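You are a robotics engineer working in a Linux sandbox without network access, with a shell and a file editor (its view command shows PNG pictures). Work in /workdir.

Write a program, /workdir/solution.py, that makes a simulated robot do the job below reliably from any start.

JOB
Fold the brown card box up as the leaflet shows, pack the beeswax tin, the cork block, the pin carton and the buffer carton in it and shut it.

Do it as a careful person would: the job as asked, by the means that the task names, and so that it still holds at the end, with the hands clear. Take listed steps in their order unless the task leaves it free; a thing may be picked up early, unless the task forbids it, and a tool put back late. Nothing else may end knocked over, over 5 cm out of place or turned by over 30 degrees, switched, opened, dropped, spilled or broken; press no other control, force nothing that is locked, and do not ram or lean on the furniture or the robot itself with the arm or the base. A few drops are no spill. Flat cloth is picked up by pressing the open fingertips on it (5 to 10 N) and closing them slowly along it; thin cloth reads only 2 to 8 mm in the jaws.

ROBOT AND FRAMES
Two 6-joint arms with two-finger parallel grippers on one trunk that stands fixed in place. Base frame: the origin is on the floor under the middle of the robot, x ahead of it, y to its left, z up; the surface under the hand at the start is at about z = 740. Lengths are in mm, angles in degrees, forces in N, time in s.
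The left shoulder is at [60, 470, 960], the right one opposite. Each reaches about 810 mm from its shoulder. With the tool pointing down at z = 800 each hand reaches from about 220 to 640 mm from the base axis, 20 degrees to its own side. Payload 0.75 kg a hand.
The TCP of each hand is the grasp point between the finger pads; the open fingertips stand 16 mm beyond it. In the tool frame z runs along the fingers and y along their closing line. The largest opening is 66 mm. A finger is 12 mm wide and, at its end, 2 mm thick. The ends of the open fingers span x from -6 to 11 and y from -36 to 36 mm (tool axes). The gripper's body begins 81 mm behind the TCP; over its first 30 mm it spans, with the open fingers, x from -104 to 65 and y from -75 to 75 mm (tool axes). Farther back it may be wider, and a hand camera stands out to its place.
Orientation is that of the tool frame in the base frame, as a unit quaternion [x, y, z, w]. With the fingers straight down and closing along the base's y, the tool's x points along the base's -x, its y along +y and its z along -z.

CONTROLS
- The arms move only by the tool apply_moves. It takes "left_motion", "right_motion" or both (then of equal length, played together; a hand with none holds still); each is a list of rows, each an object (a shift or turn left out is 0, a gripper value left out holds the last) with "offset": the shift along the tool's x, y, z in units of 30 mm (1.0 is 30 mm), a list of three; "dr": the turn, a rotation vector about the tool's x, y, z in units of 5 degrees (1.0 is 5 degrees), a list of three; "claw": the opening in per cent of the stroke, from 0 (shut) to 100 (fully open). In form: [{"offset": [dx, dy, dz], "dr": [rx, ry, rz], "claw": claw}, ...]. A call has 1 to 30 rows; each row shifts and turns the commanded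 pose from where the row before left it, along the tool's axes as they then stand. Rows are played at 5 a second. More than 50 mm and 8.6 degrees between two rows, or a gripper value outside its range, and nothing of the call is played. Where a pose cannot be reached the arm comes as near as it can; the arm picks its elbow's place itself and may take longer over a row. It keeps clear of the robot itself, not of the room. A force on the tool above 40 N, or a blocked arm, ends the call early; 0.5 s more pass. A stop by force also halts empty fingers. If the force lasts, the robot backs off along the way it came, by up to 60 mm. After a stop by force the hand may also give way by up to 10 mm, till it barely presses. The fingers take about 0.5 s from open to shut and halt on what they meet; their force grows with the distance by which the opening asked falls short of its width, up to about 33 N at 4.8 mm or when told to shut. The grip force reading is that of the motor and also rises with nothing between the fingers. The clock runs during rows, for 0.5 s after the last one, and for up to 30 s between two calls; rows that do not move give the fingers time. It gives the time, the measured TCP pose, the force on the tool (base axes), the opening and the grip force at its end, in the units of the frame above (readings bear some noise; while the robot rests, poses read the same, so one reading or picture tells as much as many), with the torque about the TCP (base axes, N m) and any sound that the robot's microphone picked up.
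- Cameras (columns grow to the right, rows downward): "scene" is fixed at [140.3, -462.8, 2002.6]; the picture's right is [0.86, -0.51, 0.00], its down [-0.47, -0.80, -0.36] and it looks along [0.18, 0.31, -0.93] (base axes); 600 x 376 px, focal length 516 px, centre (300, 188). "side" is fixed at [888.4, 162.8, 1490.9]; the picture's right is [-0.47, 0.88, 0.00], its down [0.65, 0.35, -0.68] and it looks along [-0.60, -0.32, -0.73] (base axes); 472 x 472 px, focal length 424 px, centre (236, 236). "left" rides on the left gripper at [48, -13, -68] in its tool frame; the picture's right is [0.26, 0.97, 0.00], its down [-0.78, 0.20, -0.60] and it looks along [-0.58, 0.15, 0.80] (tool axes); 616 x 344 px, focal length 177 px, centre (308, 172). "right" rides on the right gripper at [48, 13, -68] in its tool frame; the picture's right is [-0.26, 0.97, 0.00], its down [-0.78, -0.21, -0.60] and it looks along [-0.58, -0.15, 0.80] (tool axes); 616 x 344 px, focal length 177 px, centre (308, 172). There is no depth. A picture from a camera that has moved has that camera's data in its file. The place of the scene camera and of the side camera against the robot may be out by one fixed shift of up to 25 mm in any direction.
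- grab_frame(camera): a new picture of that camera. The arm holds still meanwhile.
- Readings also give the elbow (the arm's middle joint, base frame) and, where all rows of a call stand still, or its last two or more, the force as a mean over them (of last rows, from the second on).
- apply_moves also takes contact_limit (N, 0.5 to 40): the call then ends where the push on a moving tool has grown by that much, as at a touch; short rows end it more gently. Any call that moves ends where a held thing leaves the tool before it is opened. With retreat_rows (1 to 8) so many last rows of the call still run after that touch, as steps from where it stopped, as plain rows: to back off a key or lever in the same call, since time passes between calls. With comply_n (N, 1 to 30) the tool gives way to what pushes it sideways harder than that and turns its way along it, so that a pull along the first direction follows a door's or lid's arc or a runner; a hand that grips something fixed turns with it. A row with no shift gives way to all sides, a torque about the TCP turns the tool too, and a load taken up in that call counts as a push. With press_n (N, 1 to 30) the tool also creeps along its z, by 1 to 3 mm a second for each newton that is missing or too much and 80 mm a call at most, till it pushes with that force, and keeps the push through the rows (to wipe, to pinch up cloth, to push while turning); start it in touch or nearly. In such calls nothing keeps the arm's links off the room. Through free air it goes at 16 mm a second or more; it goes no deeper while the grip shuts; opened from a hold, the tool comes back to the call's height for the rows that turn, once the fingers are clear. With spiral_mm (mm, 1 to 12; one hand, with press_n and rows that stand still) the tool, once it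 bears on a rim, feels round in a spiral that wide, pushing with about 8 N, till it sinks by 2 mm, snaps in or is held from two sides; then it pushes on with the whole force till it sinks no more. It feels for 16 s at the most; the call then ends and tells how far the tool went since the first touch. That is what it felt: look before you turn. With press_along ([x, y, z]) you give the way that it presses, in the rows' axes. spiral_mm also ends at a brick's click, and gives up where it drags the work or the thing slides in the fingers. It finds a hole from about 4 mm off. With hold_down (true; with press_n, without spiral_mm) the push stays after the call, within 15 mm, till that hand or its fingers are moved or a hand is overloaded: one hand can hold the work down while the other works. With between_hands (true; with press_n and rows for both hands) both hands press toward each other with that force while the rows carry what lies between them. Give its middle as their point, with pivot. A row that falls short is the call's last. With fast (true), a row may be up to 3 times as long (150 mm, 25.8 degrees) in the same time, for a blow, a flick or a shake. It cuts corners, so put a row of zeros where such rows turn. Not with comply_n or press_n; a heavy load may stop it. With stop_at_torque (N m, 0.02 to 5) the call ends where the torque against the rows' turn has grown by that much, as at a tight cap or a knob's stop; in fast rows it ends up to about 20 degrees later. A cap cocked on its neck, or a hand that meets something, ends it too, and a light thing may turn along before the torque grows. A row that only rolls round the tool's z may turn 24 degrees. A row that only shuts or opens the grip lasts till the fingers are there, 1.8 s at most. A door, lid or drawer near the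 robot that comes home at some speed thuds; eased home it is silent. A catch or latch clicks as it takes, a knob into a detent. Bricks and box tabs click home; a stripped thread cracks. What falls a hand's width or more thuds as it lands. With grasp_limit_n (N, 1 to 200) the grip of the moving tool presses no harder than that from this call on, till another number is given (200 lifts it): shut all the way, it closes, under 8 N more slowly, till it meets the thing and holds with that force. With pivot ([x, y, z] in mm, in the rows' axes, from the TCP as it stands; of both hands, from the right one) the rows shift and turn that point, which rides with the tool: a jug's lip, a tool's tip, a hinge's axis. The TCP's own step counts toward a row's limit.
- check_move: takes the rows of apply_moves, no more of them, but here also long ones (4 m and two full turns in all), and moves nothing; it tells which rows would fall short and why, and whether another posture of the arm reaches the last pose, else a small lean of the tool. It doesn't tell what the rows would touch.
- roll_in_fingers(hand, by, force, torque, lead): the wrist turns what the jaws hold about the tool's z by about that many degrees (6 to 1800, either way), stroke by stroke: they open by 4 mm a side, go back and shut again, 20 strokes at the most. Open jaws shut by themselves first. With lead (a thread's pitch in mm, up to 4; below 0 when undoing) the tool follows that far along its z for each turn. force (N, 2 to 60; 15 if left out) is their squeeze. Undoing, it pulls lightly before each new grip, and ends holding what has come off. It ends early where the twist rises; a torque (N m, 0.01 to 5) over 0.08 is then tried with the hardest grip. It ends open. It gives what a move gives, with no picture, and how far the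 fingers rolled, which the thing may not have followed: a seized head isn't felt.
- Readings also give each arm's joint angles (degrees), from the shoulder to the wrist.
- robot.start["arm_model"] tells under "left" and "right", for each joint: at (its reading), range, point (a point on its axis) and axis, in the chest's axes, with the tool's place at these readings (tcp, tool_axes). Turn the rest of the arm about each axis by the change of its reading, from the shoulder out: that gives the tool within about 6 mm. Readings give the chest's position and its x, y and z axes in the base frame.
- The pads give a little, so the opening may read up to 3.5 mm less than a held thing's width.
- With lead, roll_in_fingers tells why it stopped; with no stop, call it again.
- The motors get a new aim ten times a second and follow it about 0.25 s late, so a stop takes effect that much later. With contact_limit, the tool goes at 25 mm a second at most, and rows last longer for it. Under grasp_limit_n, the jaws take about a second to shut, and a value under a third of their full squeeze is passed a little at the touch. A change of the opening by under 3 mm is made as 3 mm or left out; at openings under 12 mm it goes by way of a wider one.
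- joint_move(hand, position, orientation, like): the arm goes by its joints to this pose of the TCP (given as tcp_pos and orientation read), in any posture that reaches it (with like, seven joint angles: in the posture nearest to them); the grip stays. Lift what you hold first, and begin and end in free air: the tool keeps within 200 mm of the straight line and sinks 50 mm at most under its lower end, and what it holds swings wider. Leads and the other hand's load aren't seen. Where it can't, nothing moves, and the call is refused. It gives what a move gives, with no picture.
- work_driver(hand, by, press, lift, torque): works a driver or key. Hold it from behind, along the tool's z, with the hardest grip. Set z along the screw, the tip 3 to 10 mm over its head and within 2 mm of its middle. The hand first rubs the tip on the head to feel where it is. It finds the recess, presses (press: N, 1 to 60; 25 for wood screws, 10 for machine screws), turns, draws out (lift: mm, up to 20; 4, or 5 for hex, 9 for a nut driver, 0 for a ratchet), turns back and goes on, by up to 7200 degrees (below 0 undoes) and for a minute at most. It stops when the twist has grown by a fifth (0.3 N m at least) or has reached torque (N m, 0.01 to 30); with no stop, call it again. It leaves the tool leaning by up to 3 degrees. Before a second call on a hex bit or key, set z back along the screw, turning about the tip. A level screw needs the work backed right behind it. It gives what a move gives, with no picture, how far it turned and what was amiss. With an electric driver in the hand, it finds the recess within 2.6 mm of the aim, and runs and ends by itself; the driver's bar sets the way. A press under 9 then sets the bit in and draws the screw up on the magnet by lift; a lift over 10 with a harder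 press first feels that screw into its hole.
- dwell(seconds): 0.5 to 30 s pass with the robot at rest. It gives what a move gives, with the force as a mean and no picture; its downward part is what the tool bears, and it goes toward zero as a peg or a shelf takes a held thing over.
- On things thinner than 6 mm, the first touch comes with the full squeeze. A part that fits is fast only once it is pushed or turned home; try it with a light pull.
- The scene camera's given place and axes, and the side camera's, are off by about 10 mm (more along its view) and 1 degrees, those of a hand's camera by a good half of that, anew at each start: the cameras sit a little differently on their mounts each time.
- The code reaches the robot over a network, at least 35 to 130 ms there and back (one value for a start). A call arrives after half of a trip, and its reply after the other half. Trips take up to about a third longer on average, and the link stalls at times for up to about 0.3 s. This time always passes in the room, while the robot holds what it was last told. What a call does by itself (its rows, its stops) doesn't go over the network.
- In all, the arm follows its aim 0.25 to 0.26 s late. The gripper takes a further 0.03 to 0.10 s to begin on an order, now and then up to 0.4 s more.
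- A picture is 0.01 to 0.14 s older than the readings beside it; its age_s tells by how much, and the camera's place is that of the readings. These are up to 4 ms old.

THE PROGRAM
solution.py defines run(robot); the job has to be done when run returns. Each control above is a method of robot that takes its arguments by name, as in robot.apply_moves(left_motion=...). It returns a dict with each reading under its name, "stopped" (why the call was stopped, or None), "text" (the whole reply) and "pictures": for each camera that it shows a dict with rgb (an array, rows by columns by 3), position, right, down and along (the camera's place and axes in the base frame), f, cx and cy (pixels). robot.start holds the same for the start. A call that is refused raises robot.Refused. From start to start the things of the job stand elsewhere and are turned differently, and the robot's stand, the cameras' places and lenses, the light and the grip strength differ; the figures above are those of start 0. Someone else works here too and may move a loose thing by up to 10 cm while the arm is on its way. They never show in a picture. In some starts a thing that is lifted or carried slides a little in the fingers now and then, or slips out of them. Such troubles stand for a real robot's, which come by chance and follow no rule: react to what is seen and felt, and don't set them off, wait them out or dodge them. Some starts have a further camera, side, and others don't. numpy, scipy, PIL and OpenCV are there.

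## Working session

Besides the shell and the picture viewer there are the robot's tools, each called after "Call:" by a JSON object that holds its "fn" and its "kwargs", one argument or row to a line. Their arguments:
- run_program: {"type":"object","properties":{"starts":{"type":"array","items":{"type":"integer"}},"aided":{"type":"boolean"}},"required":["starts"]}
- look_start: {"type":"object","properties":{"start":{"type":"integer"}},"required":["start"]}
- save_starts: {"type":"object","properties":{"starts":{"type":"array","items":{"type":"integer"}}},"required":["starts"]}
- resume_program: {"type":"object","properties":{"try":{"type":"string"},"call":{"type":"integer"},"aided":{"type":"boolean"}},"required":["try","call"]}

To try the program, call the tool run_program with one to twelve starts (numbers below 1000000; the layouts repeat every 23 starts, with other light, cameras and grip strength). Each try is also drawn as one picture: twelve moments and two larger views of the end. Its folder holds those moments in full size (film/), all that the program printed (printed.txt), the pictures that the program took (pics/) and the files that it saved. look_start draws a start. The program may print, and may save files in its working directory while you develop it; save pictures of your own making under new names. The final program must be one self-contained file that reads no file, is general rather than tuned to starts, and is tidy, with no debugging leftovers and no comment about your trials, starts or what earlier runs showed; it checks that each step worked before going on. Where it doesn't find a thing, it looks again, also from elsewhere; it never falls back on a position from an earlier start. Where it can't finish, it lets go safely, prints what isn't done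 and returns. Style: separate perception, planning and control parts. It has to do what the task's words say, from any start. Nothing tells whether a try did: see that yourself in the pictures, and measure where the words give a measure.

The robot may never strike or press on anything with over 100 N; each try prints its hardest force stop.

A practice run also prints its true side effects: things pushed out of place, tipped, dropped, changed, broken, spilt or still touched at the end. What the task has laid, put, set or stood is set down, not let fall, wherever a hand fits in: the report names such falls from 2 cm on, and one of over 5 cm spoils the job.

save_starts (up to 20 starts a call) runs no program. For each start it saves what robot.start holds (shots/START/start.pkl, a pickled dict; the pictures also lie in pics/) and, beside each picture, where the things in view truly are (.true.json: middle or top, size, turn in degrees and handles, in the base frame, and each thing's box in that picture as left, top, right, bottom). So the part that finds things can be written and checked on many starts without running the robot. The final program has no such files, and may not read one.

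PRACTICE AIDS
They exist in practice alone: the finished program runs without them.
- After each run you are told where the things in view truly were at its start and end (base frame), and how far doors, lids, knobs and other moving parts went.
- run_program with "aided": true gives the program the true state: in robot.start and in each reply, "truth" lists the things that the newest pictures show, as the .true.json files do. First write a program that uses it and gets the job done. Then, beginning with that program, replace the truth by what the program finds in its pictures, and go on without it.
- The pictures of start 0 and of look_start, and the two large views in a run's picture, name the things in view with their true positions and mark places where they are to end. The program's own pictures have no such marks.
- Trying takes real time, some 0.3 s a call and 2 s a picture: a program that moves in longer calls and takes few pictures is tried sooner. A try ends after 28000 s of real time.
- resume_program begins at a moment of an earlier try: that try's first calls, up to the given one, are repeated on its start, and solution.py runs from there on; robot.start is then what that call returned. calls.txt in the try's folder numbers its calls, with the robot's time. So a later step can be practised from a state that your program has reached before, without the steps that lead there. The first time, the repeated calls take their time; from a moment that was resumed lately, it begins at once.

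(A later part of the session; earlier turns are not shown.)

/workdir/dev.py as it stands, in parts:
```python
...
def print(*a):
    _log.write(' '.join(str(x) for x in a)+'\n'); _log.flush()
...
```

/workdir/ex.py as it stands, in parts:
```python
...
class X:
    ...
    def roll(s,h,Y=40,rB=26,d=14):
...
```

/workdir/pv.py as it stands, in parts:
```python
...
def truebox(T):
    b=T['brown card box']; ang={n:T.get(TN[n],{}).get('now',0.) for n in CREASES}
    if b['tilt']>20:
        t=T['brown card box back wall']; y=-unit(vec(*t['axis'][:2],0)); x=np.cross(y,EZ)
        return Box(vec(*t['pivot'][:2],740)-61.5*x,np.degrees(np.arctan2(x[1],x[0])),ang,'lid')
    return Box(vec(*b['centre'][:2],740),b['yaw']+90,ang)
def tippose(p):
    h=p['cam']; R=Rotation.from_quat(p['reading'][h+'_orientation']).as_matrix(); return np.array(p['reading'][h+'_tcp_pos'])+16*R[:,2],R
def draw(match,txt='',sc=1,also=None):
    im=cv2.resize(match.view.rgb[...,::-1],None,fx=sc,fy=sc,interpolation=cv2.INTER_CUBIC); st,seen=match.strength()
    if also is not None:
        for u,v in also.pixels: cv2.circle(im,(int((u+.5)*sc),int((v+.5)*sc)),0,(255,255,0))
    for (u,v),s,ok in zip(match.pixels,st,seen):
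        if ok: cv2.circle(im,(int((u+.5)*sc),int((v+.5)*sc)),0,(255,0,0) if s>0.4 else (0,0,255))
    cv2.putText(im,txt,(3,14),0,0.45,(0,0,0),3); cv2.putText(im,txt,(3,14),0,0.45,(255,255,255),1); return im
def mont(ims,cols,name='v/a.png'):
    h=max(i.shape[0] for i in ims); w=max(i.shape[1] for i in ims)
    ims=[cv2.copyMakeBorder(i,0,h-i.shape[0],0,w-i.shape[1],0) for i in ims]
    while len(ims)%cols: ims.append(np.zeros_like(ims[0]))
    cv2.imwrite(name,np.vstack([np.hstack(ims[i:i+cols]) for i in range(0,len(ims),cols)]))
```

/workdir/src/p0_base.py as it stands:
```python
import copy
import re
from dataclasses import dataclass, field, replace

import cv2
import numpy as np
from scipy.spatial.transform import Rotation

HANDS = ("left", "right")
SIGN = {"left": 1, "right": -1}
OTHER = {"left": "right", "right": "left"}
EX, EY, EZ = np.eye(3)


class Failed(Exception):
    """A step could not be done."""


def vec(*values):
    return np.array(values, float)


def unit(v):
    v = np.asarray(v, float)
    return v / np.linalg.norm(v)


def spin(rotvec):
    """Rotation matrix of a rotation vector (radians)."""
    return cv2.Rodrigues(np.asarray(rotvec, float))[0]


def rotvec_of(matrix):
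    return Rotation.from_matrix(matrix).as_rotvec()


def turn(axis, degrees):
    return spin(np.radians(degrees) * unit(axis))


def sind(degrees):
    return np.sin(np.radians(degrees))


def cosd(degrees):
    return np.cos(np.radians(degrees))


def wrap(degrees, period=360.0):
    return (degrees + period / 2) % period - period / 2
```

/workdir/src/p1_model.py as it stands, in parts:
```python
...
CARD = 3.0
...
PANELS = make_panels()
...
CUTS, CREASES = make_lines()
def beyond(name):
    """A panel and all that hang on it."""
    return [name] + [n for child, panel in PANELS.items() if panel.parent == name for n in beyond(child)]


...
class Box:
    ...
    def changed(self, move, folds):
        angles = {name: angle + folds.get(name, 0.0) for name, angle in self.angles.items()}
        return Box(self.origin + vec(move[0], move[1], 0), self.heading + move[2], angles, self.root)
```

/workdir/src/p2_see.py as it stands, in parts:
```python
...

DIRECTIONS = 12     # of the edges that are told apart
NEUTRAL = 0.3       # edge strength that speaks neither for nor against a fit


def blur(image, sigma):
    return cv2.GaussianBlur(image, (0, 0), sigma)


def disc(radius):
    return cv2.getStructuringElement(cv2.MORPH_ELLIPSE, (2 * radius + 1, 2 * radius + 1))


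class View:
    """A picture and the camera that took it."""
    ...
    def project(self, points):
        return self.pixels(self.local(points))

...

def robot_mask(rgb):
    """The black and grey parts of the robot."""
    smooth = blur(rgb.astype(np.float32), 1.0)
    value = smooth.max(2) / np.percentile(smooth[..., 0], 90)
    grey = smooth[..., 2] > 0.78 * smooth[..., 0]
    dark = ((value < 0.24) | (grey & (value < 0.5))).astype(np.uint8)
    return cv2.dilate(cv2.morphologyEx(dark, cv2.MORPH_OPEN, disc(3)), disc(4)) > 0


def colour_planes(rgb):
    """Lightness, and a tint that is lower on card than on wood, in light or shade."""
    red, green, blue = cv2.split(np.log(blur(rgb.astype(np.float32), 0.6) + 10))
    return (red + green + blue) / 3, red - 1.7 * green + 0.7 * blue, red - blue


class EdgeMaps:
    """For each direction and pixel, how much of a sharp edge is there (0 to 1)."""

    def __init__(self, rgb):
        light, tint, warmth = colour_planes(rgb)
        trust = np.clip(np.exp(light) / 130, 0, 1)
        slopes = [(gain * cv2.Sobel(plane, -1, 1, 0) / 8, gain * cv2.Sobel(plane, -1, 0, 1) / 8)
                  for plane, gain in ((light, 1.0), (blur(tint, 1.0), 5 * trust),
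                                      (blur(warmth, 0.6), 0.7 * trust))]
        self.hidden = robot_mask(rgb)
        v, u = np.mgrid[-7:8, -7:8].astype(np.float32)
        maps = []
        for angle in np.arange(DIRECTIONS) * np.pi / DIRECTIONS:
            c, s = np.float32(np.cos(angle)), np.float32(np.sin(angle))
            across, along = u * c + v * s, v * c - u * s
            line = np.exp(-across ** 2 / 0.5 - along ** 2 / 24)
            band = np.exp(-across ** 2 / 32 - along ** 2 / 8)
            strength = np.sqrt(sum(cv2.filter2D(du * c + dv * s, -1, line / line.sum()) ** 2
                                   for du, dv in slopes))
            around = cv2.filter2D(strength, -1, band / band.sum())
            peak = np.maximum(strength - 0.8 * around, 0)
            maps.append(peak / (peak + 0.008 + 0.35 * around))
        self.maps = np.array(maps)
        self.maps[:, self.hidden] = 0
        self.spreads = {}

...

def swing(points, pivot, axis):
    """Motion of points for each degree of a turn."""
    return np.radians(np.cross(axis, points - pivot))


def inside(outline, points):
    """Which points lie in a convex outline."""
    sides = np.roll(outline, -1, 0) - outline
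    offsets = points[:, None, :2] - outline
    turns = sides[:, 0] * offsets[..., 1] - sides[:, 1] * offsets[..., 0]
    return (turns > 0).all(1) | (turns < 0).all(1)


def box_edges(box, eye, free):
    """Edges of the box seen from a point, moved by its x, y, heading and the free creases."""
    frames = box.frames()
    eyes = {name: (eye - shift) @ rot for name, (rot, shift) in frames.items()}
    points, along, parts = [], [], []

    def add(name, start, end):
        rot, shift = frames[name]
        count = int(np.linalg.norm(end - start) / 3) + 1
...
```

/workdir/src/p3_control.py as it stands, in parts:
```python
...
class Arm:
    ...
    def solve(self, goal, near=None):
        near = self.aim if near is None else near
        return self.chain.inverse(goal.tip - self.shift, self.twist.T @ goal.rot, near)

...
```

```bash
cd /workdir && sed -n 335,525p ex.py | awk '/def (shut8|prs|wall|shut10|unflap|shut3)\(/{p=1} /def (shut4|shut5|shut6|shut7|shut9|shut11)\(/{p=0} p' | head -120; grep -n "    def " ex.py | sed -n 30,70p; grep -n "def run" -A25 runs/067*/solution.py 2>/dev/null | head -50; ls runs/067*
```

```text
    def shut3(s,h,Y=10,holds=()):
        sg=SIGN[h]; o=OTHER[h]; s.loc(); P=vec(61.5,sg*Y,1.5); u=lambda t:vec(cosd(t),0,sind(t)); b0=s.spy.ang('BW')
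        Rh=tool(37,0,EY); b=s.rig[o]; T=vec(5,-sg*106.5,24); oh=lambda gap,up=0:s.g(T+up*vec(-.3,0,1),Rh,gap)
        s.pl('far',within=9,**{o:oh(30,80)}); s.pl('over',**{o:oh(30,45)}); s.mv('down',step=15,**{o:oh(30)}); s.mv('grip',rest=3,**{o:oh(0)}); s.loc()
        def at(t,out=0,F=None):
            H=P+43.2*u(min(t,90))+114*u(t); l=np.interp(t,[50,65,80,100,162,168,176],[18,33,48,54,54,40,20]); R=tool(l,0,EY)
            if F is None: F=np.interp(t,[b0,55,78,120,150],[0,1,5,5,4])*u(np.interp(t,[55,78,115,160],[-150,-116,-98,-95]))
            k=np.clip((t-158)/6,0,1); p=H+(1-k)*(20*R[:,2]-11.3*R[:,0])+k*(-20*u(t)+1.5*u(t-90)-5.5*R[:,0])
            return s.g(p+out*EX,R,0,F)
        s.pl('far',within=9,**{h:[s.rig[h].goal.moved(30*EZ),at(b0,10).moved(85*EZ)]})
        s.pl('down',within=6,**{h:[at(b0,14).moved(60*EZ),at(b0,14)]})
        s.mv('raise',step=12,**{h:[at(t) for t in np.linspace(b0,80,8)]}); s.mv('raise',step=12,**{h:[at(t) for t in np.linspace(80,112,8)]}); s.pic('side')
        s.mv('open',rest=2,**{o:oh(24)}); s.pl('leave',within=9,**{o:[oh(24).moved(s.B@vec(-28,0,36)),oh(24).moved(s.B@vec(-30,-sg*110,50))]})
        a=112
        for c in (130,145,155,162,168,174,180):
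            s.mv('lid%d'%c,step=8,swing=4,**{h:[at(t) for t in np.linspace(a,c,4)]}); a=c
        s.pic('side'); s.at=at
        for n in holds:
            s.mv('press',step=8,**{h:[at(t) for t in (160,168,174,180)]+[at(180,F=-10*EZ)]},rest=2)
            for i in range(n): s.spy.dwell(seconds=30)
            s.mv('ease',step=8,**{h:[at(t,F=0*EZ) for t in (180,172,164)]+[at(164,F=0*EZ).moved(s.B@(100*(u(t)-u(164)))) for t in (155,145,135,125)]},rest=3); s.spy.dwell(seconds=5)
    def unflap(s,h,Y=50,px=402,to=17):
        sg=SIGN[h]; o=OTHER[h]; P=vec(61.5,sg*Y,1.5); u=lambda t:vec(cosd(t),0,sind(t)); fl=s.spy.ang('FLAP')+3; p0=(s.c+s.B@vec(61.5,0,0))[0]
        def at(t,gap=0,up=0,f=fl):
            return s.g(P+156*u(t)+(14+up)*u(t+f),tool(t+f-90,0,sg*EX),gap).moved(np.interp(t,[10,44],[0,px-p0])*EX)
        s.pl('over',**{h:at(0,30,50)}); s.mv('down',step=15,**{h:at(0,30)}); s.mv('grip',rest=3,**{h:at(0)})
        s.mv('tip',step=15,**{h:[at(t) for t in np.linspace(0,44,8)]})
        s.mv('turn',**{h:[at(52,f=85)]})
        s.spy.onlid=0; c0,B0=s.c,s.B; s.pic('scene'); s.loc()
        Rh=tool(37,0,EY); T=vec(5,-sg*106.5,24); oh=lambda gap,up=0:s.g(T+up*vec(-.3,0,1),Rh,gap)
        s.pl('far',within=9,**{o:oh(30,80)}); s.pl('over',**{o:oh(30,45)}); s.mv('down',step=15,**{o:oh(30)}); s.mv('grip',rest=3,**{o:oh(0)}); s.c,s.B=c0,B0
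        s.mv('unbend',**{h:[at(60,f=60),at(80,f=to)]}); s.spy.dwell(seconds=20)
        s.mv('back',**{h:[at(50,f=58)]}); s.mv('open',rest=2,**{h:at(50,30,f=58)}); s.pl('up',within=9,**{h:at(50,30,50,f=58)}); s.spy.dwell(seconds=5); s.pic('side',h); s.loc()
    def shut8(s,h,Y=35,Yv=55,g0=22):
        sg=SIGN[h]; o=OTHER[h]; s.loc(); P=vec(61.5,sg*Y,1.5); u=lambda t:vec(cosd(t),0,sind(t)); b0=s.spy.ang('BW'); b=s.rig[o]; a=s.rig[h]
        def at(t,out=0):
            H=P+43.2*u(min(t,90))+114*u(t); R=tool(np.interp(t,[50,65,80,100],[18,33,48,54]),0,EY)
            F=np.interp(t,[b0,55,78,120,150],[0,1,4,4,2.5])*u(np.interp(t,[55,78,115,160],[-150,-116,-98,-95]))
            return s.g(H+20*R[:,2]-11.3*R[:,0]+out*EX,R,0,F)
        s.pl('down',within=6,**{h:[at(b0,24).moved(60*EZ),at(b0,16)]})
        s.mv('raise',step=12,**{h:[at(t) for t in np.linspace(b0,80,8)]}); s.mv('raise',step=12,**{h:[at(t) for t in np.linspace(80,116,8)]})
        g=b.goal; s.mv('open',rest=2,**{o:replace(g,gap=24)}); g=b.goal
        s.pl('leave',within=9,**{o:[g.moved(s.B@vec(-28,0,36)),g.moved(s.B@vec(-50,-sg*120,50))]})
        s.mv('lid160',step=8,**{h:[at(t) for t in np.linspace(116,160,8)]}); s.pic('side'); s.loc()
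    def vee(s,o,g,Yv=15,off=0,F=(0,0,0),lat=34):
        so=SIGN[o]; u=lambda t:vec(cosd(t),0,sind(t)); A=vec(61.5,so*Yv,44.7)+58*u(180-g)+4*u(90-g)
        lean=-np.degrees(np.arccos((64.5-A[0])/66)); lean=np.interp(g,[0,22],[-18,-34]); R=tool(lean,0,so*EX); c=u(lean)
        R=turn(c,-so*lat)@R
        return s.g(A+33*c+off*u(90+lean),R,66,F)
    def wall(s,h,X,z=55,F=0,Yw=-15):
        sg=SIGN[h]; R=turn(EX,-sg*22)@tool(16,0,EY); return s.g(vec(X,sg*Yw,z)+5.5*R[:,0],R,0,(F,0,0))
    def prs(s,o,g,Y=12,off=0,F=(0,0,0),d=58):
        so=SIGN[o]; u=lambda t:vec(cosd(t),0,sind(t)); R=turn(EX,-so*42)@tool(-20,0,EY)
        return s.g(vec(61.5,so*Y,44.7)+d*u(180-g)+2.5*u(90-g)+off*EZ,R,0,F)
    def wall(s,h,X,z=55,F=0,Yw=6):
        sg=SIGN[h]; R=turn(EX,-sg*16)@tool(14,0,EY); return s.g(vec(X,sg*Yw,z)+5.5*R[:,0],R,0,(F,0,0))
    def shut10(s,h,g0=20):
        sg=SIGN[h]; o=OTHER[h]; a=s.rig[h]
        s.pl('prs',within=2,**{o:s.rig[o].glide(s.prs(o,g0,140,50))+[s.prs(o,g0,12,30),s.prs(o,g0,12,8)]}); s.mv('prs',step=4,**{o:s.prs(o,g0,F=(0,0,-2))})
        g=replace(a.goal,force=np.zeros(3))
        s.mv('unhook',step=6,**{h:[g.moved(s.B@vec(0,0,22)),g.moved(s.B@vec(-55,0,30))]}); s.loc()
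        s.pl('wall',within=2,**{h:[s.wall(h,-85,95),s.wall(h,-82)]}); s.pic('side',h)
        for X,F in((-68,1),(-58,2),(-50,3.5)): s.mv('bend',step=4,**{h:s.wall(h,X,F=F),o:s.prs(o,g0,F=(-0.6*F,0,-2-F/2))})
        s.pic('side')
        for g,F in((16,8),(11,12)): s.mv('in',step=4,**{o:s.prs(o,g,F=(-2,0,-F))})
        s.pic('side')
        s.mv('ease',step=6,**{h:[s.wall(h,-58),s.wall(h,-80,60)],o:s.prs(o,11,F=(0,0,-6))})
        s.mv('press',step=4,**{o:s.prs(o,0,F=(0,0,-14))},rest=2); s.pic('side')
        s.mv('up',step=8,**{o:[s.prs(o,0),s.prs(o,0,off=10)]}); s.spy.dwell(seconds=30); s.spy.dwell(seconds=30); s.pic('side')
161:        def at(ph,gap=0,up=0):
173:    def lidframe(s):
175:    def pitch2(s,top=92,L0=40,Xg=15,zg=22,F=7,hx=288,rest=46):
177:        def at(h,ps,gap=0,f=0,up=0,back=False):
194:    def wing(s,h,peak=140):
201:    def flap(s,h,peak=130):
208:    def touch(s,h,z=-2):
214:    def scoop2(s,h,hinge,out,r,M,tilt=10,N=14,tops=(15,30,45),ly=0,back=0.4):
236:    def sweep2(s,h,hinge,out,r0,M,peak,stops=(),r=26,wait=30,tilt=30,ly=0,t0=6):
239:        def at(th,f=1):
250:    def wing2(s,h,peak=135):
258:    def flap2(s,h,Y=40,peak=132,px=305,wait=30):
270:    def flap3(s,h,Y=40,peak=132,px=315,wait=30):
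273:        def at(t,fl,gap=0,up=0):
282:    def flatten(s,h,peak=168,Y=50,r=27,wait=30):
284:        def at(th,off=1.5,f=1): return s.g(H+r*u(th)-off*u(th+90),tool(np.interp(th,[80,150],[0,15]),-12*sg,sg*EX),0,f*np.interp(th,[80,130,170],[0,9,12])*u(th+90))
289:    def tip(s,h,Y=50,px=350,top=44):
291:        def at(t,gap=0,up=0):
297:    def shut(s,h,Y=45,z=3):
304:        def at(g,gap=23,l=None,F=None,b=90):
316:    def shut2(s,h,Y=45,F=14):
325:        def at(g,F=None,ly=None):
336:    def shut3(s,h,Y=10,holds=()):
340:        def at(t,out=0,F=None):
357:    def unflap(s,h,Y=50,px=402,to=17):
359:        def at(t,gap=0,up=0,f=fl):
369:    def shut4(s,h,Y=-30,r=19,M=0.22,Yb=40):
371:        def at(b,l,f,F=None,off=0,k=1):
387:        def both(l,f,k=1):
399:    def shut5(s,h,Y=10,r=15,Ml=0.17,Mf=0.15,extra=4):
401:        def at(b,l,f,F=None,off=0):
416:        def both(l,f):
428:    def shut6(s,h,Y=60,Yw=55,dx=0):
430:        def at(t,out=0,F=None,add=0):
440:        def w(l,up=0,F=0,Fx=0,X=-58.5+dx):
453:    def shut7(s,h,Y=30,Yw=-5,d=50):
455:        def at(t,out=0):
464:        def on(g,d,l=-5,ly=35,N=None):
468:        def w(X,z=54,F=0):
477:    def shut8(s,h,Y=35,Yv=55,g0=22):
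479:        def at(t,out=0):
3:def run(robot):
4-    x=X(robot,289,'062'); log(x.spy.state(True)); x.shut10('right')
calls.txt
film
film.png
log.txt
pics
pics.pkl
printed.txt
rec.pkl
snap.pkl
solution.py
text.txt
```

```bash
cd /workdir && cat > t4.py <<'E'
from pv import *
ims=[]
for s in (0,2,6,10,16,21):
    P=pickle.load(open('runs/068_start%s/pics.pkl'%s,'rb'))
    ims.append(P[0]['pic']['rgb'][...,::-1].copy()); print(s,P[0]['pic']['f'],np.round(P[0]['pic']['position']),P[0]['pic']['rgb'].shape)
mont(ims,3)
E
python t4.py; python - <<'E'
import pickle
P=pickle.load(open('/workdir/runs/068_start10/pics.pkl','rb'))
for k,v in P[0]['truth'].items():
    if 'box ' not in k or 'front wall' in k: print(k,v)
E
```

```text
0 516.5 [ 140. -463. 2003.] (376, 600, 3)
2 394.1 [ 210. -169. 1693.] (376, 600, 3)
6 316.4 [  49. -276. 1667.] (376, 600, 3)
10 372.9 [ 238.   29. 1737.] (376, 600, 3)
16 389.5 [ 554. -113. 1737.] (376, 600, 3)
21 359.2 [ 168. -275. 1691.] (376, 600, 3)
brown card box {'name': 'brown card box', 'centre': [280.0, -70.0, 741.0], 'size': [213.0, 123.0, 3.0], 'yaw': -64.0, 'tilt': 0, 'foot_top_z': [740.0, 743.0]}
beeswax tin {'name': 'beeswax tin', 'centre': [388.0, 239.0, 758.0], 'size': [51.0, 51.0, 18.0], 'yaw': 116.0, 'tilt': 0, 'foot_top_z': [749.0, 767.0]}
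cork block {'name': 'cork block', 'centre': [462.0, 276.0, 758.0], 'size': [56.0, 36.0, 18.0], 'yaw': 124.0, 'tilt': 0, 'foot_top_z': [749.0, 767.0]}
pin carton {'name': 'pin carton', 'centre': [439.0, -334.0, 758.0], 'size': [56.0, 36.0, 18.0], 'yaw': -77.0, 'tilt': 0, 'foot_top_z': [749.0, 767.0]}
buffer carton {'name': 'buffer carton', 'centre': [360.0, -359.0, 758.0], 'size': [56.0, 36.0, 18.0], 'yaw': -66.0, 'tilt': 0, 'foot_top_z': [749.0, 767.0]}
spare goods board {'name': 'spare goods board', 'centre': [393.0, -348.0, 744.0], 'size': [120.0, 180.0, 9.0], 'yaw': -72.0, 'tilt': 0, 'foot_top_z': [740.0, 749.0]}
finish goods board {'name': 'finish goods board', 'centre': [431.0, 260.0, 744.0], 'size': [120.0, 180.0, 9.0], 'yaw': 116.0, 'tilt': 0, 'foot_top_z': [740.0, 749.0]}
```

View /workdir/v/a.png

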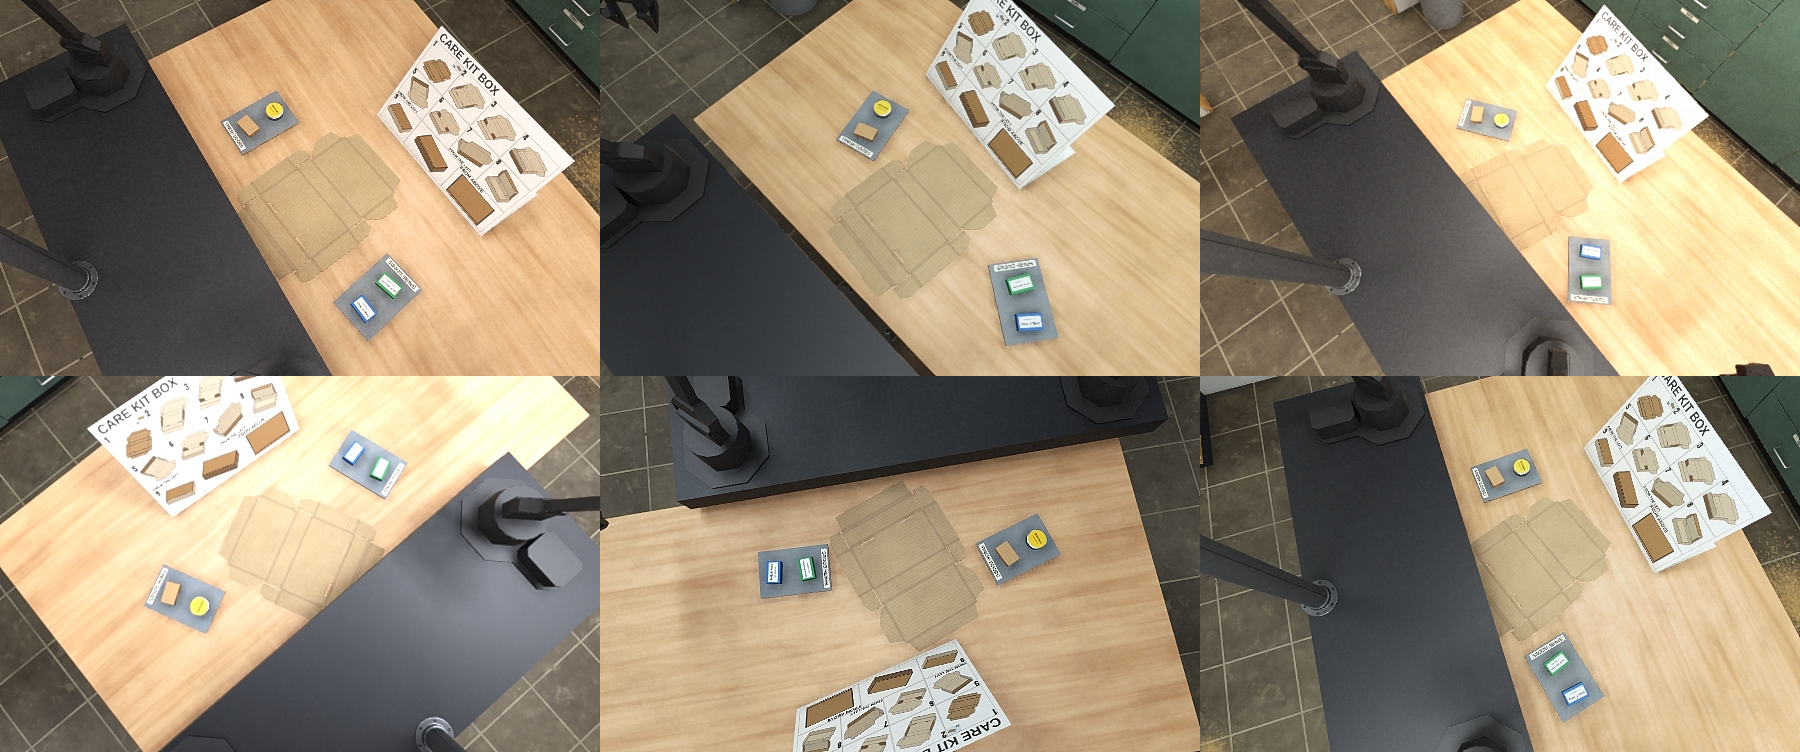

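```bash
cd /workdir && cat > t4.py <<'E'
from pv import *
ims=[]
for s,i in ((10,7),(10,13),(6,7),(6,9),(2,7),(2,19)):
    P=pickle.load(open('runs/068_start%s/pics.pkl'%s,'rb'))
    ims.append(cv2.resize(P[i]['pic']['rgb'][...,::-1],None,fx=1.5,fy=1.5,interpolation=cv2.INTER_CUBIC))
mont(ims,2)
E
python t4.py
```

```text
(no output)
```

View /workdir/v/a.png

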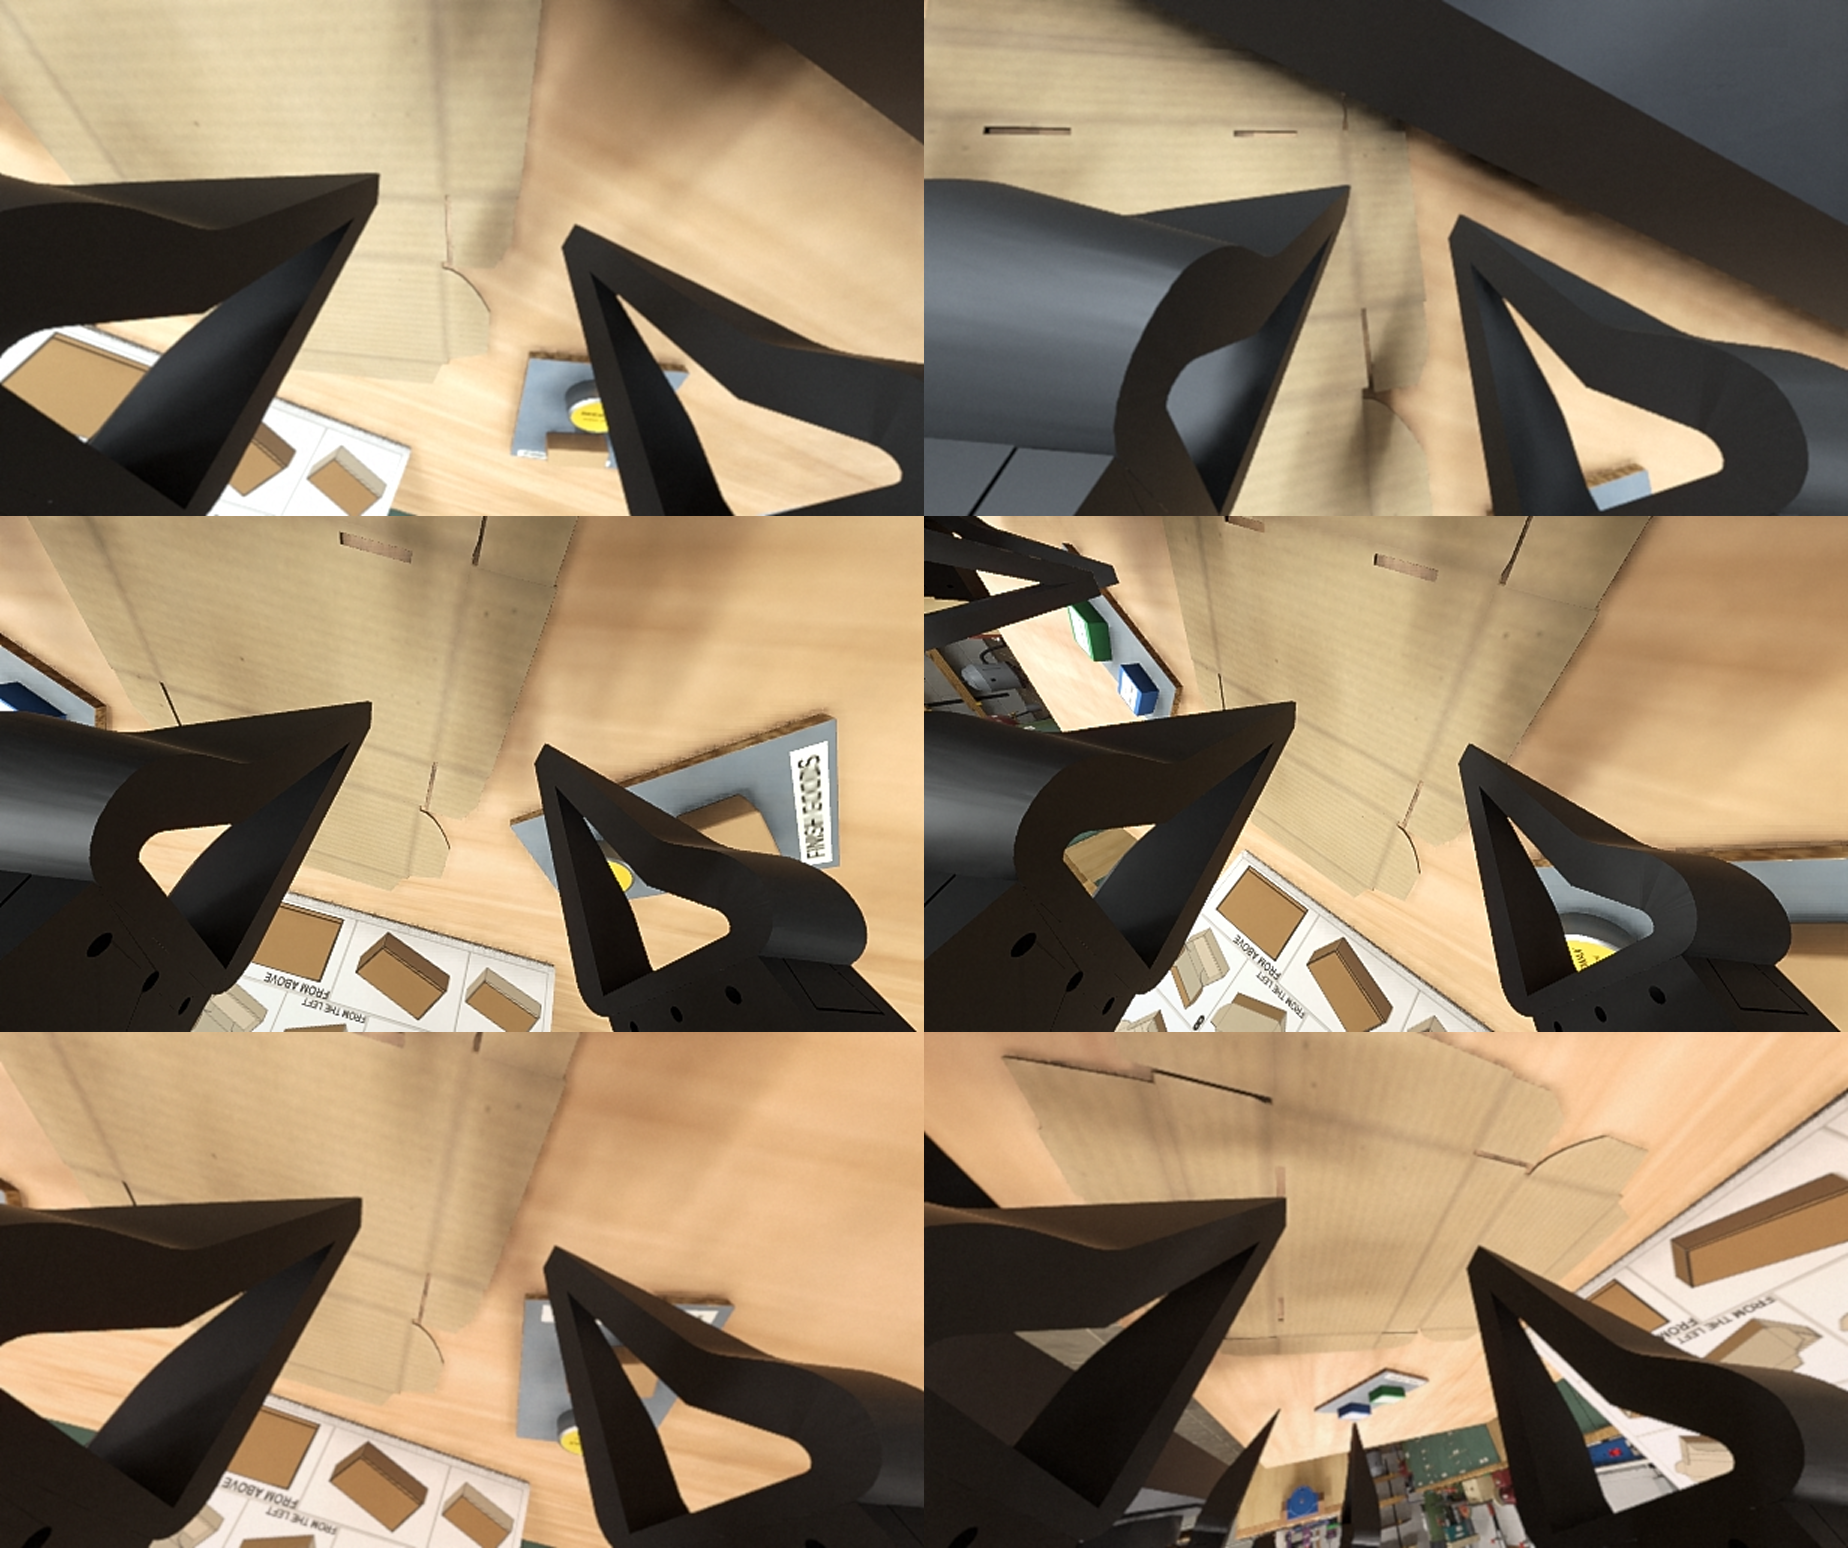

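```bash
cd /workdir && cp src/p2_see.py old_p2_see.py && python - <<'E'
s=open('src/p2_see.py').read()
head=s[:s.index('def robot_mask')]
head=head.replace('''DIRECTIONS = 12     # of the edges that are told apart
NEUTRAL = 0.3       # edge strength that speaks neither for nor against a fit
''','''NEUTRAL = 0.25      # edge strength that speaks neither for nor against a fit
PIECE = 14.0        # pixels of an edge that are judged together
''')
body='''def robot_mask(rgb):
    """The black and grey parts of the robot."""
    smooth = blur(rgb.astype(np.float32), 1.0)
    value = smooth.max(2) / np.percentile(smooth[..., 0], 90)
    grey = smooth[..., 2] > 0.78 * smooth[..., 0]
    dark = ((value < 0.24) | (grey & (value < 0.5))).astype(np.uint8)
    return cv2.dilate(cv2.morphologyEx(dark, cv2.MORPH_OPEN, disc(3)), disc(3)) > 0


def colour_planes(rgb):
    """Lightness, a tint that is lower on card than on wood, warmth, and what is not robot."""
    red, green, blue = cv2.split(np.log(blur(rgb.astype(np.float32), 0.5) + 10))
    free = ~robot_mask(rgb)
    return np.dstack([(red + green + blue) / 3, red - 1.7 * green + 0.7 * blue, red - blue,
                      free.astype(np.float32)])


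@dataclass
class Edges:
    """Pieces of the visible edges of a model, and how the unknowns move them."""
    points: np.ndarray
    along: np.ndarray
    creased: np.ndarray     # a crease in flat card, which shows as a dark band
    parts: np.ndarray
    motion: np.ndarray      # by piece, axis and unknown

    def take(self, chosen):
        return Edges(*(values[chosen] for values in vars(self).values()))


def smooth(profiles, sigma, order=0):
    return gaussian_filter1d(profiles, sigma, axis=1, order=order, mode="nearest")


def step_strength(light, tint, warmth):
    """How much of a sharp edge there is along each profile (0 to 1)."""
    trust = np.clip(np.exp(light) / 130, 0, 1)
    slope = np.sqrt(np.gradient(light, axis=1) ** 2 + (6 * trust * smooth(tint, 1.3, 1)) ** 2
                    + (0.7 * trust * smooth(warmth, 0.8, 1)) ** 2)
    around = smooth(slope, 4)
    peak = np.maximum(slope - 0.85 * around, 0)
    return peak / (peak + 0.008 + 0.35 * around)


def band_strength(light, tint, widths):
    """How much of a soft dark band of a given width there is along each profile."""
    depth = np.zeros_like(light)
    sigmas = vec(1.2, 2.0, 3.2)
    nearest = np.abs(np.log(sigmas / widths[:, None])).argmin(1)
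    for i, sigma in enumerate(sigmas):
        level = smooth((light - 1.5 * tint)[nearest == i], 0.6 * sigma)
        away = int(2.2 * sigma + 0.5)
        sides = np.roll(level, away, 1) - level, np.roll(level, -away, 1) - level
        depth[nearest == i] = np.maximum(np.minimum(*sides) + 0.3 * np.maximum(*sides), 0)
    return depth ** 2 / (depth ** 2 + 0.045 ** 2)


class Match:
    """The edges of a model laid over a picture, with what the picture shows across each."""

    def __init__(self, view, planes, edges, reach):
        pixels = view.project(edges.points)
        chosen = ((pixels > -reach / 2) & (pixels < view.size + reach / 2)).all(1)
        chosen &= view.local(edges.points)[:, 2] > 25
        self.view, self.edges, self.pixels, self.reach = view, edges.take(chosen), pixels[chosen], reach
        edges, local = self.edges, view.local(self.edges.points)
        piece = view.project(edges.points + edges.along / 2) - view.project(edges.points - edges.along / 2)
        length = np.linalg.norm(piece, axis=1, keepdims=True) + 1e-9
        self.normals = piece[:, ::-1] * [1, -1] / length
        self.weights = np.minimum(length[:, 0] / PIECE, 1.3)
        moved = view.pixels(local + 0.01 * np.einsum("nak,ab->knb", edges.motion, view.axes))
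        self.flow = 100 * np.einsum("kna,na->nk", moved - self.pixels, self.normals)

        stretch = piece / length * np.clip(length, 7, 2 * PIECE)
        grid = (self.pixels[:, None, None] + np.linspace(-0.44, 0.44, 9)[:, None, None] * stretch[:, None, None]
                + np.arange(-reach - 8, reach + 9)[:, None] * self.normals[:, None, None]).astype(np.float32)
        strips = cv2.remap(planes, grid.reshape(-1, grid.shape[2], 2), None, cv2.INTER_LINEAR)
        light, tint, warmth, free = np.moveaxis(strips.reshape(*grid.shape[:3], 4).mean(1), -1, 0)
        bands = band_strength(light, tint, 1.5 * view.f / local[:, 2])
        strength = np.where(edges.creased[:, None], bands, step_strength(light, tint, warmth))
        self.seen = (smooth(free, 1.0) > 0.99)[:, 8:-8]
        self.strength = strength[:, 8:-8] * self.seen
        self.gain = (maximum_filter1d(self.strength, 2, axis=1) - NEUTRAL) * self.seen

    def read(self, table, offsets):
        columns = np.clip(offsets + self.reach + 0.5, 0, 2 * self.reach).astype(np.int32)
        return table.ravel()[columns + np.arange(len(table)) * table.shape[1]]

    def pull(self, sigma):
        """For each place on a profile: where the edge near it lies, and how sure that is."""
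        offsets = np.arange(-self.reach, self.reach + 1)
        peaks = self.strength ** 3
        mass = smooth(peaks, sigma) + 1e-9
        return smooth(peaks * offsets, sigma) / mass, mass / (mass + 0.06 / sigma)

    def search(self, start, sigmas, tries, rng):
        """Steps of the unknowns, in units of their doubt, to the best fits; the best first."""
        _, spans, ways = np.linalg.svd(self.flow * np.sqrt(self.weights)[:, None], full_matrices=False)
        ways = ways[:max(3, np.count_nonzero(spans > 1))].T
        flow, prior = self.flow @ ways, start @ ways
        pairs = (flow[:, :, None] * flow[:, None]).reshape(len(flow), -1)
        steps = 1.2 * rng.standard_normal((tries, len(prior))) - prior
        steps[0] = 0
        for sigma in sigmas:
            places, certainty = self.pull(sigma)
            for _ in range(3):
                offsets = steps @ flow.T
                weights = self.read(certainty, offsets) * self.weights / (sigma ** 2 + 1)
                known = (weights @ pairs).reshape(-1, len(prior), len(prior)) + np.eye(len(prior))
                wanted = (weights * self.read(places, offsets)) @ flow - prior
                steps = np.linalg.solve(known, wanted[..., None])[..., 0]
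            worth = self.read(self.gain, steps @ flow.T) @ self.weights - 0.5 * ((steps + prior) ** 2).sum(1)
            steps = steps[np.argsort(-worth)[:max(len(steps) // 2, 1)]]
        best = steps[:1]
        for step in steps:
            if len(best) < 4 and np.sqrt((((best - step) @ flow.T) ** 2).mean(1)).min() > 2.5:
                best = np.vstack([best, step])
        return best @ ways.T + (ways @ prior - start)

    def support(self, parts=None):
        """Mean edge strength on some parts, and the number of their pieces in view."""
        weights = self.weights * self.seen[:, self.reach]
        if parts is not None:
            weights = weights * np.isin(self.edges.parts, parts)
        return weights @ self.gain[:, self.reach] / (weights.sum() + 1e-6) + NEUTRAL, weights.sum()


@dataclass
class Fit:
    units: np.ndarray       # the unknowns, in units of their doubt
    worth: float
    match: Match

    def known(self):
        """Information that the picture gives about the units."""
        weights = self.match.pull(1.0)[1][:, self.match.reach] * self.match.weights / 3
        return self.match.flow.T @ (self.match.flow * weights[:, None])


def fit_edges(planes, scene_at, root, seed=0):
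    """Find the unknowns for which scene_at(unknowns), a view and edges, fits a picture.

    The unknowns are root @ units, where the units are expected to be about one at most.
    """
    rng = np.random.default_rng(seed)

    def match_at(units, reach):
        view, edges = scene_at(root @ units)
        return Match(view, planes, replace(edges, motion=edges.motion @ root), reach)

    fits, none = [], np.zeros(root.shape[1])
    for units in match_at(none, 70).search(none, (7, 4.5, 3, 2, 1.2), 800, rng):
        for reach, sigmas in ((16, (3, 2, 1.2)), (8, (1.5, 1.0))):
            units = units + match_at(units, reach).search(units, sigmas, 1, rng)[0]
        match = match_at(units, 4)
        fits.append(Fit(units, match.gain[:, 4] @ match.weights - 0.5 * units @ units, match))
    return max(fits, key=lambda fit: fit.worth)


'''
tail=s[s.index('def swing'):s.index('def box_edges')]
tail+='''def box_edges(box, view, free):
    """Edges of the box in a view, moved by its x, y, heading and the free creases."""
    frames = box.frames()
    eyes = {name: (view.position - shift) @ rot for name, (rot, shift) in frames.items()}
    points, along, creased, parts = [], [], [], []

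    def add(name, start, end, flat=False):
        rot, shift = frames[name]
        distance = np.linalg.norm((start + end) / 2 - eyes[name])
        count = int(np.linalg.norm(end - start) / min(PIECE * distance / view.f, 25)) + 1
        steps = (np.arange(count)[:, None] + 0.5) / count
        points.append((start + steps * (end - start)) @ rot.T + shift)
        along.append(np.tile(rot @ (end - start) / count, (count, 1)))
        creased.extend(count * [flat])
        parts.extend(count * [name])

    for name, start, end, outward in CUTS:
        facing = (eyes[name][:2] - start) @ outward > 0
        for z, in_view in ((CARD, eyes[name][2] > CARD), (0, eyes[name][2] < 0)):
            if in_view or facing:
                add(name, np.append(start, z), np.append(end, z))
    for name, (start, end) in CREASES.items():
        panel, angle = PANELS[name], box.angles[name]
        above = [eyes[n][2] > CARD for n in (name, panel.parent)]
        corner = CARD / 2 * (EZ + np.tan(np.radians(min(angle, 110) / 2)) * panel.out)
        side = 1 if all(above) else -0.7
        add(name, start + side * corner, end + side * corner, angle < 15)
    points, along, creased, parts = np.vstack(points), np.vstack(along), np.array(creased), np.array(parts)

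    seen = np.ones(len(points), bool)
    for name, panel in PANELS.items():
        rot, shift = frames[name]
        local = (points - shift) @ rot
        height, eye_height = local[:, 2] - CARD / 2, eyes[name][2] - CARD / 2
        behind = (height * np.sign(eye_height) < -1.2) & (parts != name)
        share = (height / (height - eye_height + 1e-9))[behind, None]
        seen[behind] &= ~inside(panel.outline, local[behind] + share * (eyes[name] - local[behind]))

    motion = [np.tile(EX, (len(points), 1)), np.tile(EY, (len(points), 1)), swing(points, box.origin, EZ)]
    for name in free:
        rot, shift = frames[name]
        panel = PANELS[name]
        carried = np.isin(parts, beyond(name)) - float(box.root in beyond(name))
        motion.append(carried[:, None] * swing(points, rot @ panel.hinge + shift, rot @ np.cross(panel.out, EZ)))
    return Edges(points, along, creased, parts, np.stack(motion, -1)).take(seen)


def fit_box(view, pivot, box, camera_doubt, box_doubt, crease_doubts, planes=None, seed=0):
    """Fit camera (shift, turn about the pivot), box (x, y, heading) and creases to a picture."""
    def scene_at(values):
        moved = view.moved(values[:3], spin(np.radians(values[3:6])), pivot)
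        edges = box_edges(box.changed(values[6:9], dict(zip(crease_doubts, values[9:]))), moved, crease_doubts)
        camera = [np.tile(-axis, (len(edges.points), 1)) for axis in np.eye(3)]
        camera += [-swing(edges.points, pivot + values[:3], axis) for axis in np.eye(3)]
        return moved, replace(edges, motion=np.dstack([np.stack(camera, -1), edges.motion]))

    doubts = np.r_[camera_doubt, box_doubt, list(crease_doubts.values())]
    fit = fit_edges(colour_planes(view.rgb) if planes is None else planes, scene_at, np.diag(doubts), seed)
    fit.values = fit.units * doubts
    fit.cov = np.linalg.inv(fit.known() + np.eye(len(doubts))) * np.outer(doubts, doubts)
    return fit
'''
open('src/p2_see.py','w').write(head+body+tail)
b=open('src/p0_base.py').read()
if 'ndimage' not in b: open('src/p0_base.py','w').write(b.replace('from scipy.spatial','from scipy.ndimage import gaussian_filter1d, maximum_filter1d\nfrom scipy.spatial'))
p=open('pv.py').read()
a=p.index('def draw'); z=p.index('def mont')
p=p[:a]+'''def draw(match,txt='',sc=1,also=None):
    im=cv2.resize(match.view.rgb[...,::-1],None,fx=sc,fy=sc,interpolation=cv2.INTER_CUBIC); st=match.gain[:,match.reach]+NEUTRAL; seen=match.seen[:,match.reach]
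    for p,n,w,s,ok,c in zip(match.pixels,match.normals,match.weights,st,seen,match.edges.creased):
        t=n[::-1]*[1,-1]*w*PIECE*0.22
        if ok: cv2.line(im,*[tuple(int(x) for x in (p+k*t+.5)*sc*16-8) for k in(1,-1)],((0,130,0) if c else (255,0,0)) if s>0.4 else (0,0,255),1,cv2.LINE_AA,4)
    cv2.putText(im,txt,(3,14),0,0.45,(0,0,0),3); cv2.putText(im,txt,(3,14),0,0.45,(255,255,255),1); return im
'''+p[z:]
open('pv.py','w').write(p)
E
cat > t1.py <<'E'
from pv import *
P=pickle.load(open('runs/068_start%s/pics.pkl'%sys.argv[1],'rb')); ims=[]
for p in P[3::2]:
    v=View(p['pic']); tip,R=tippose(p); t=time.time(); m=colour_planes(v.rgb); t1=time.time()
    f=fit_box(v,tip,truebox(p['truth']),[7,7,7,2.5,2.5,2.5],[.01,.01,.01],{},m)
    print(p['n'],f.values[:6],np.sqrt(np.diag(f.cov))[:6],'%.0f'%f.worth,'%.2f %.0f'%f.match.support(),'%.1f %.1f'%(t1-t,time.time()-t1))
    ims.append(draw(f.match,str(p['n'])))
mont(ims,3)
E
python t1.py 10
```

```text
8 [ 6.9  6.3 -5.7  2.3  1.2  0.3] [4.2 3.2 3.1 0.7 1.  0.3] 33 0.67 84 0.0 0.0
11 [ 3.4  4.4 -5.5  2.7  1.9 -0. ] [2.4 2.  1.7 0.5 0.6 0.2] 52 0.66 130 0.0 0.1
14 [11.5  7.5 -3.8  2.5  2.1  0.2] [0.9 0.8 1.6 0.3 0.4 0.3] 24 0.61 75 0.0 0.1
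17 [10.2  3.5 -5.2  1.5  2.6 -0.7] [0.7 0.6 1.1 0.3 0.3 0.2] 32 0.58 103 0.0 0.1
20 [9.9 5.4 1.6 3.5 2.2 0.4] [0.8 1.  1.6 0.4 0.4 0.2] 18 0.48 91 0.0 0.1
23 [ 7.8  4.5 -2.4  1.2  2.2 -0.8] [1.2 0.8 0.9 0.4 0.7 0.2] 28 0.51 114 0.0 0.1
26 [20.3 10.3  1.7  2.6 -0.2  2.1] [0.7 1.  1.1 0.3 0.4 0.3] 33 0.59 116 0.0 0.0
29 [ 7.7  4.7 -3.6  2.2  1.2 -0.5] [1.4 1.2 1.6 0.6 1.  0.4] 18 0.63 51 0.0 0.0
32 [13.1  9.3 -4.6  2.6  1.   1.1] [0.8 1.1 1.5 0.4 0.6 0.2] 23 0.58 82 0.0 0.0
35 [ 9.5  6.7 -5.5  3.4  1.2  1.3] [0.6 0.5 0.9 0.2 0.3 0.1] 59 0.62 167 0.0 0.1
38 [ 6.3  5.8 -5.9  2.4  1.1  0.3] [4.4 3.4 3.1 0.7 1.  0.3] 32 0.66 82 0.0 0.0
```

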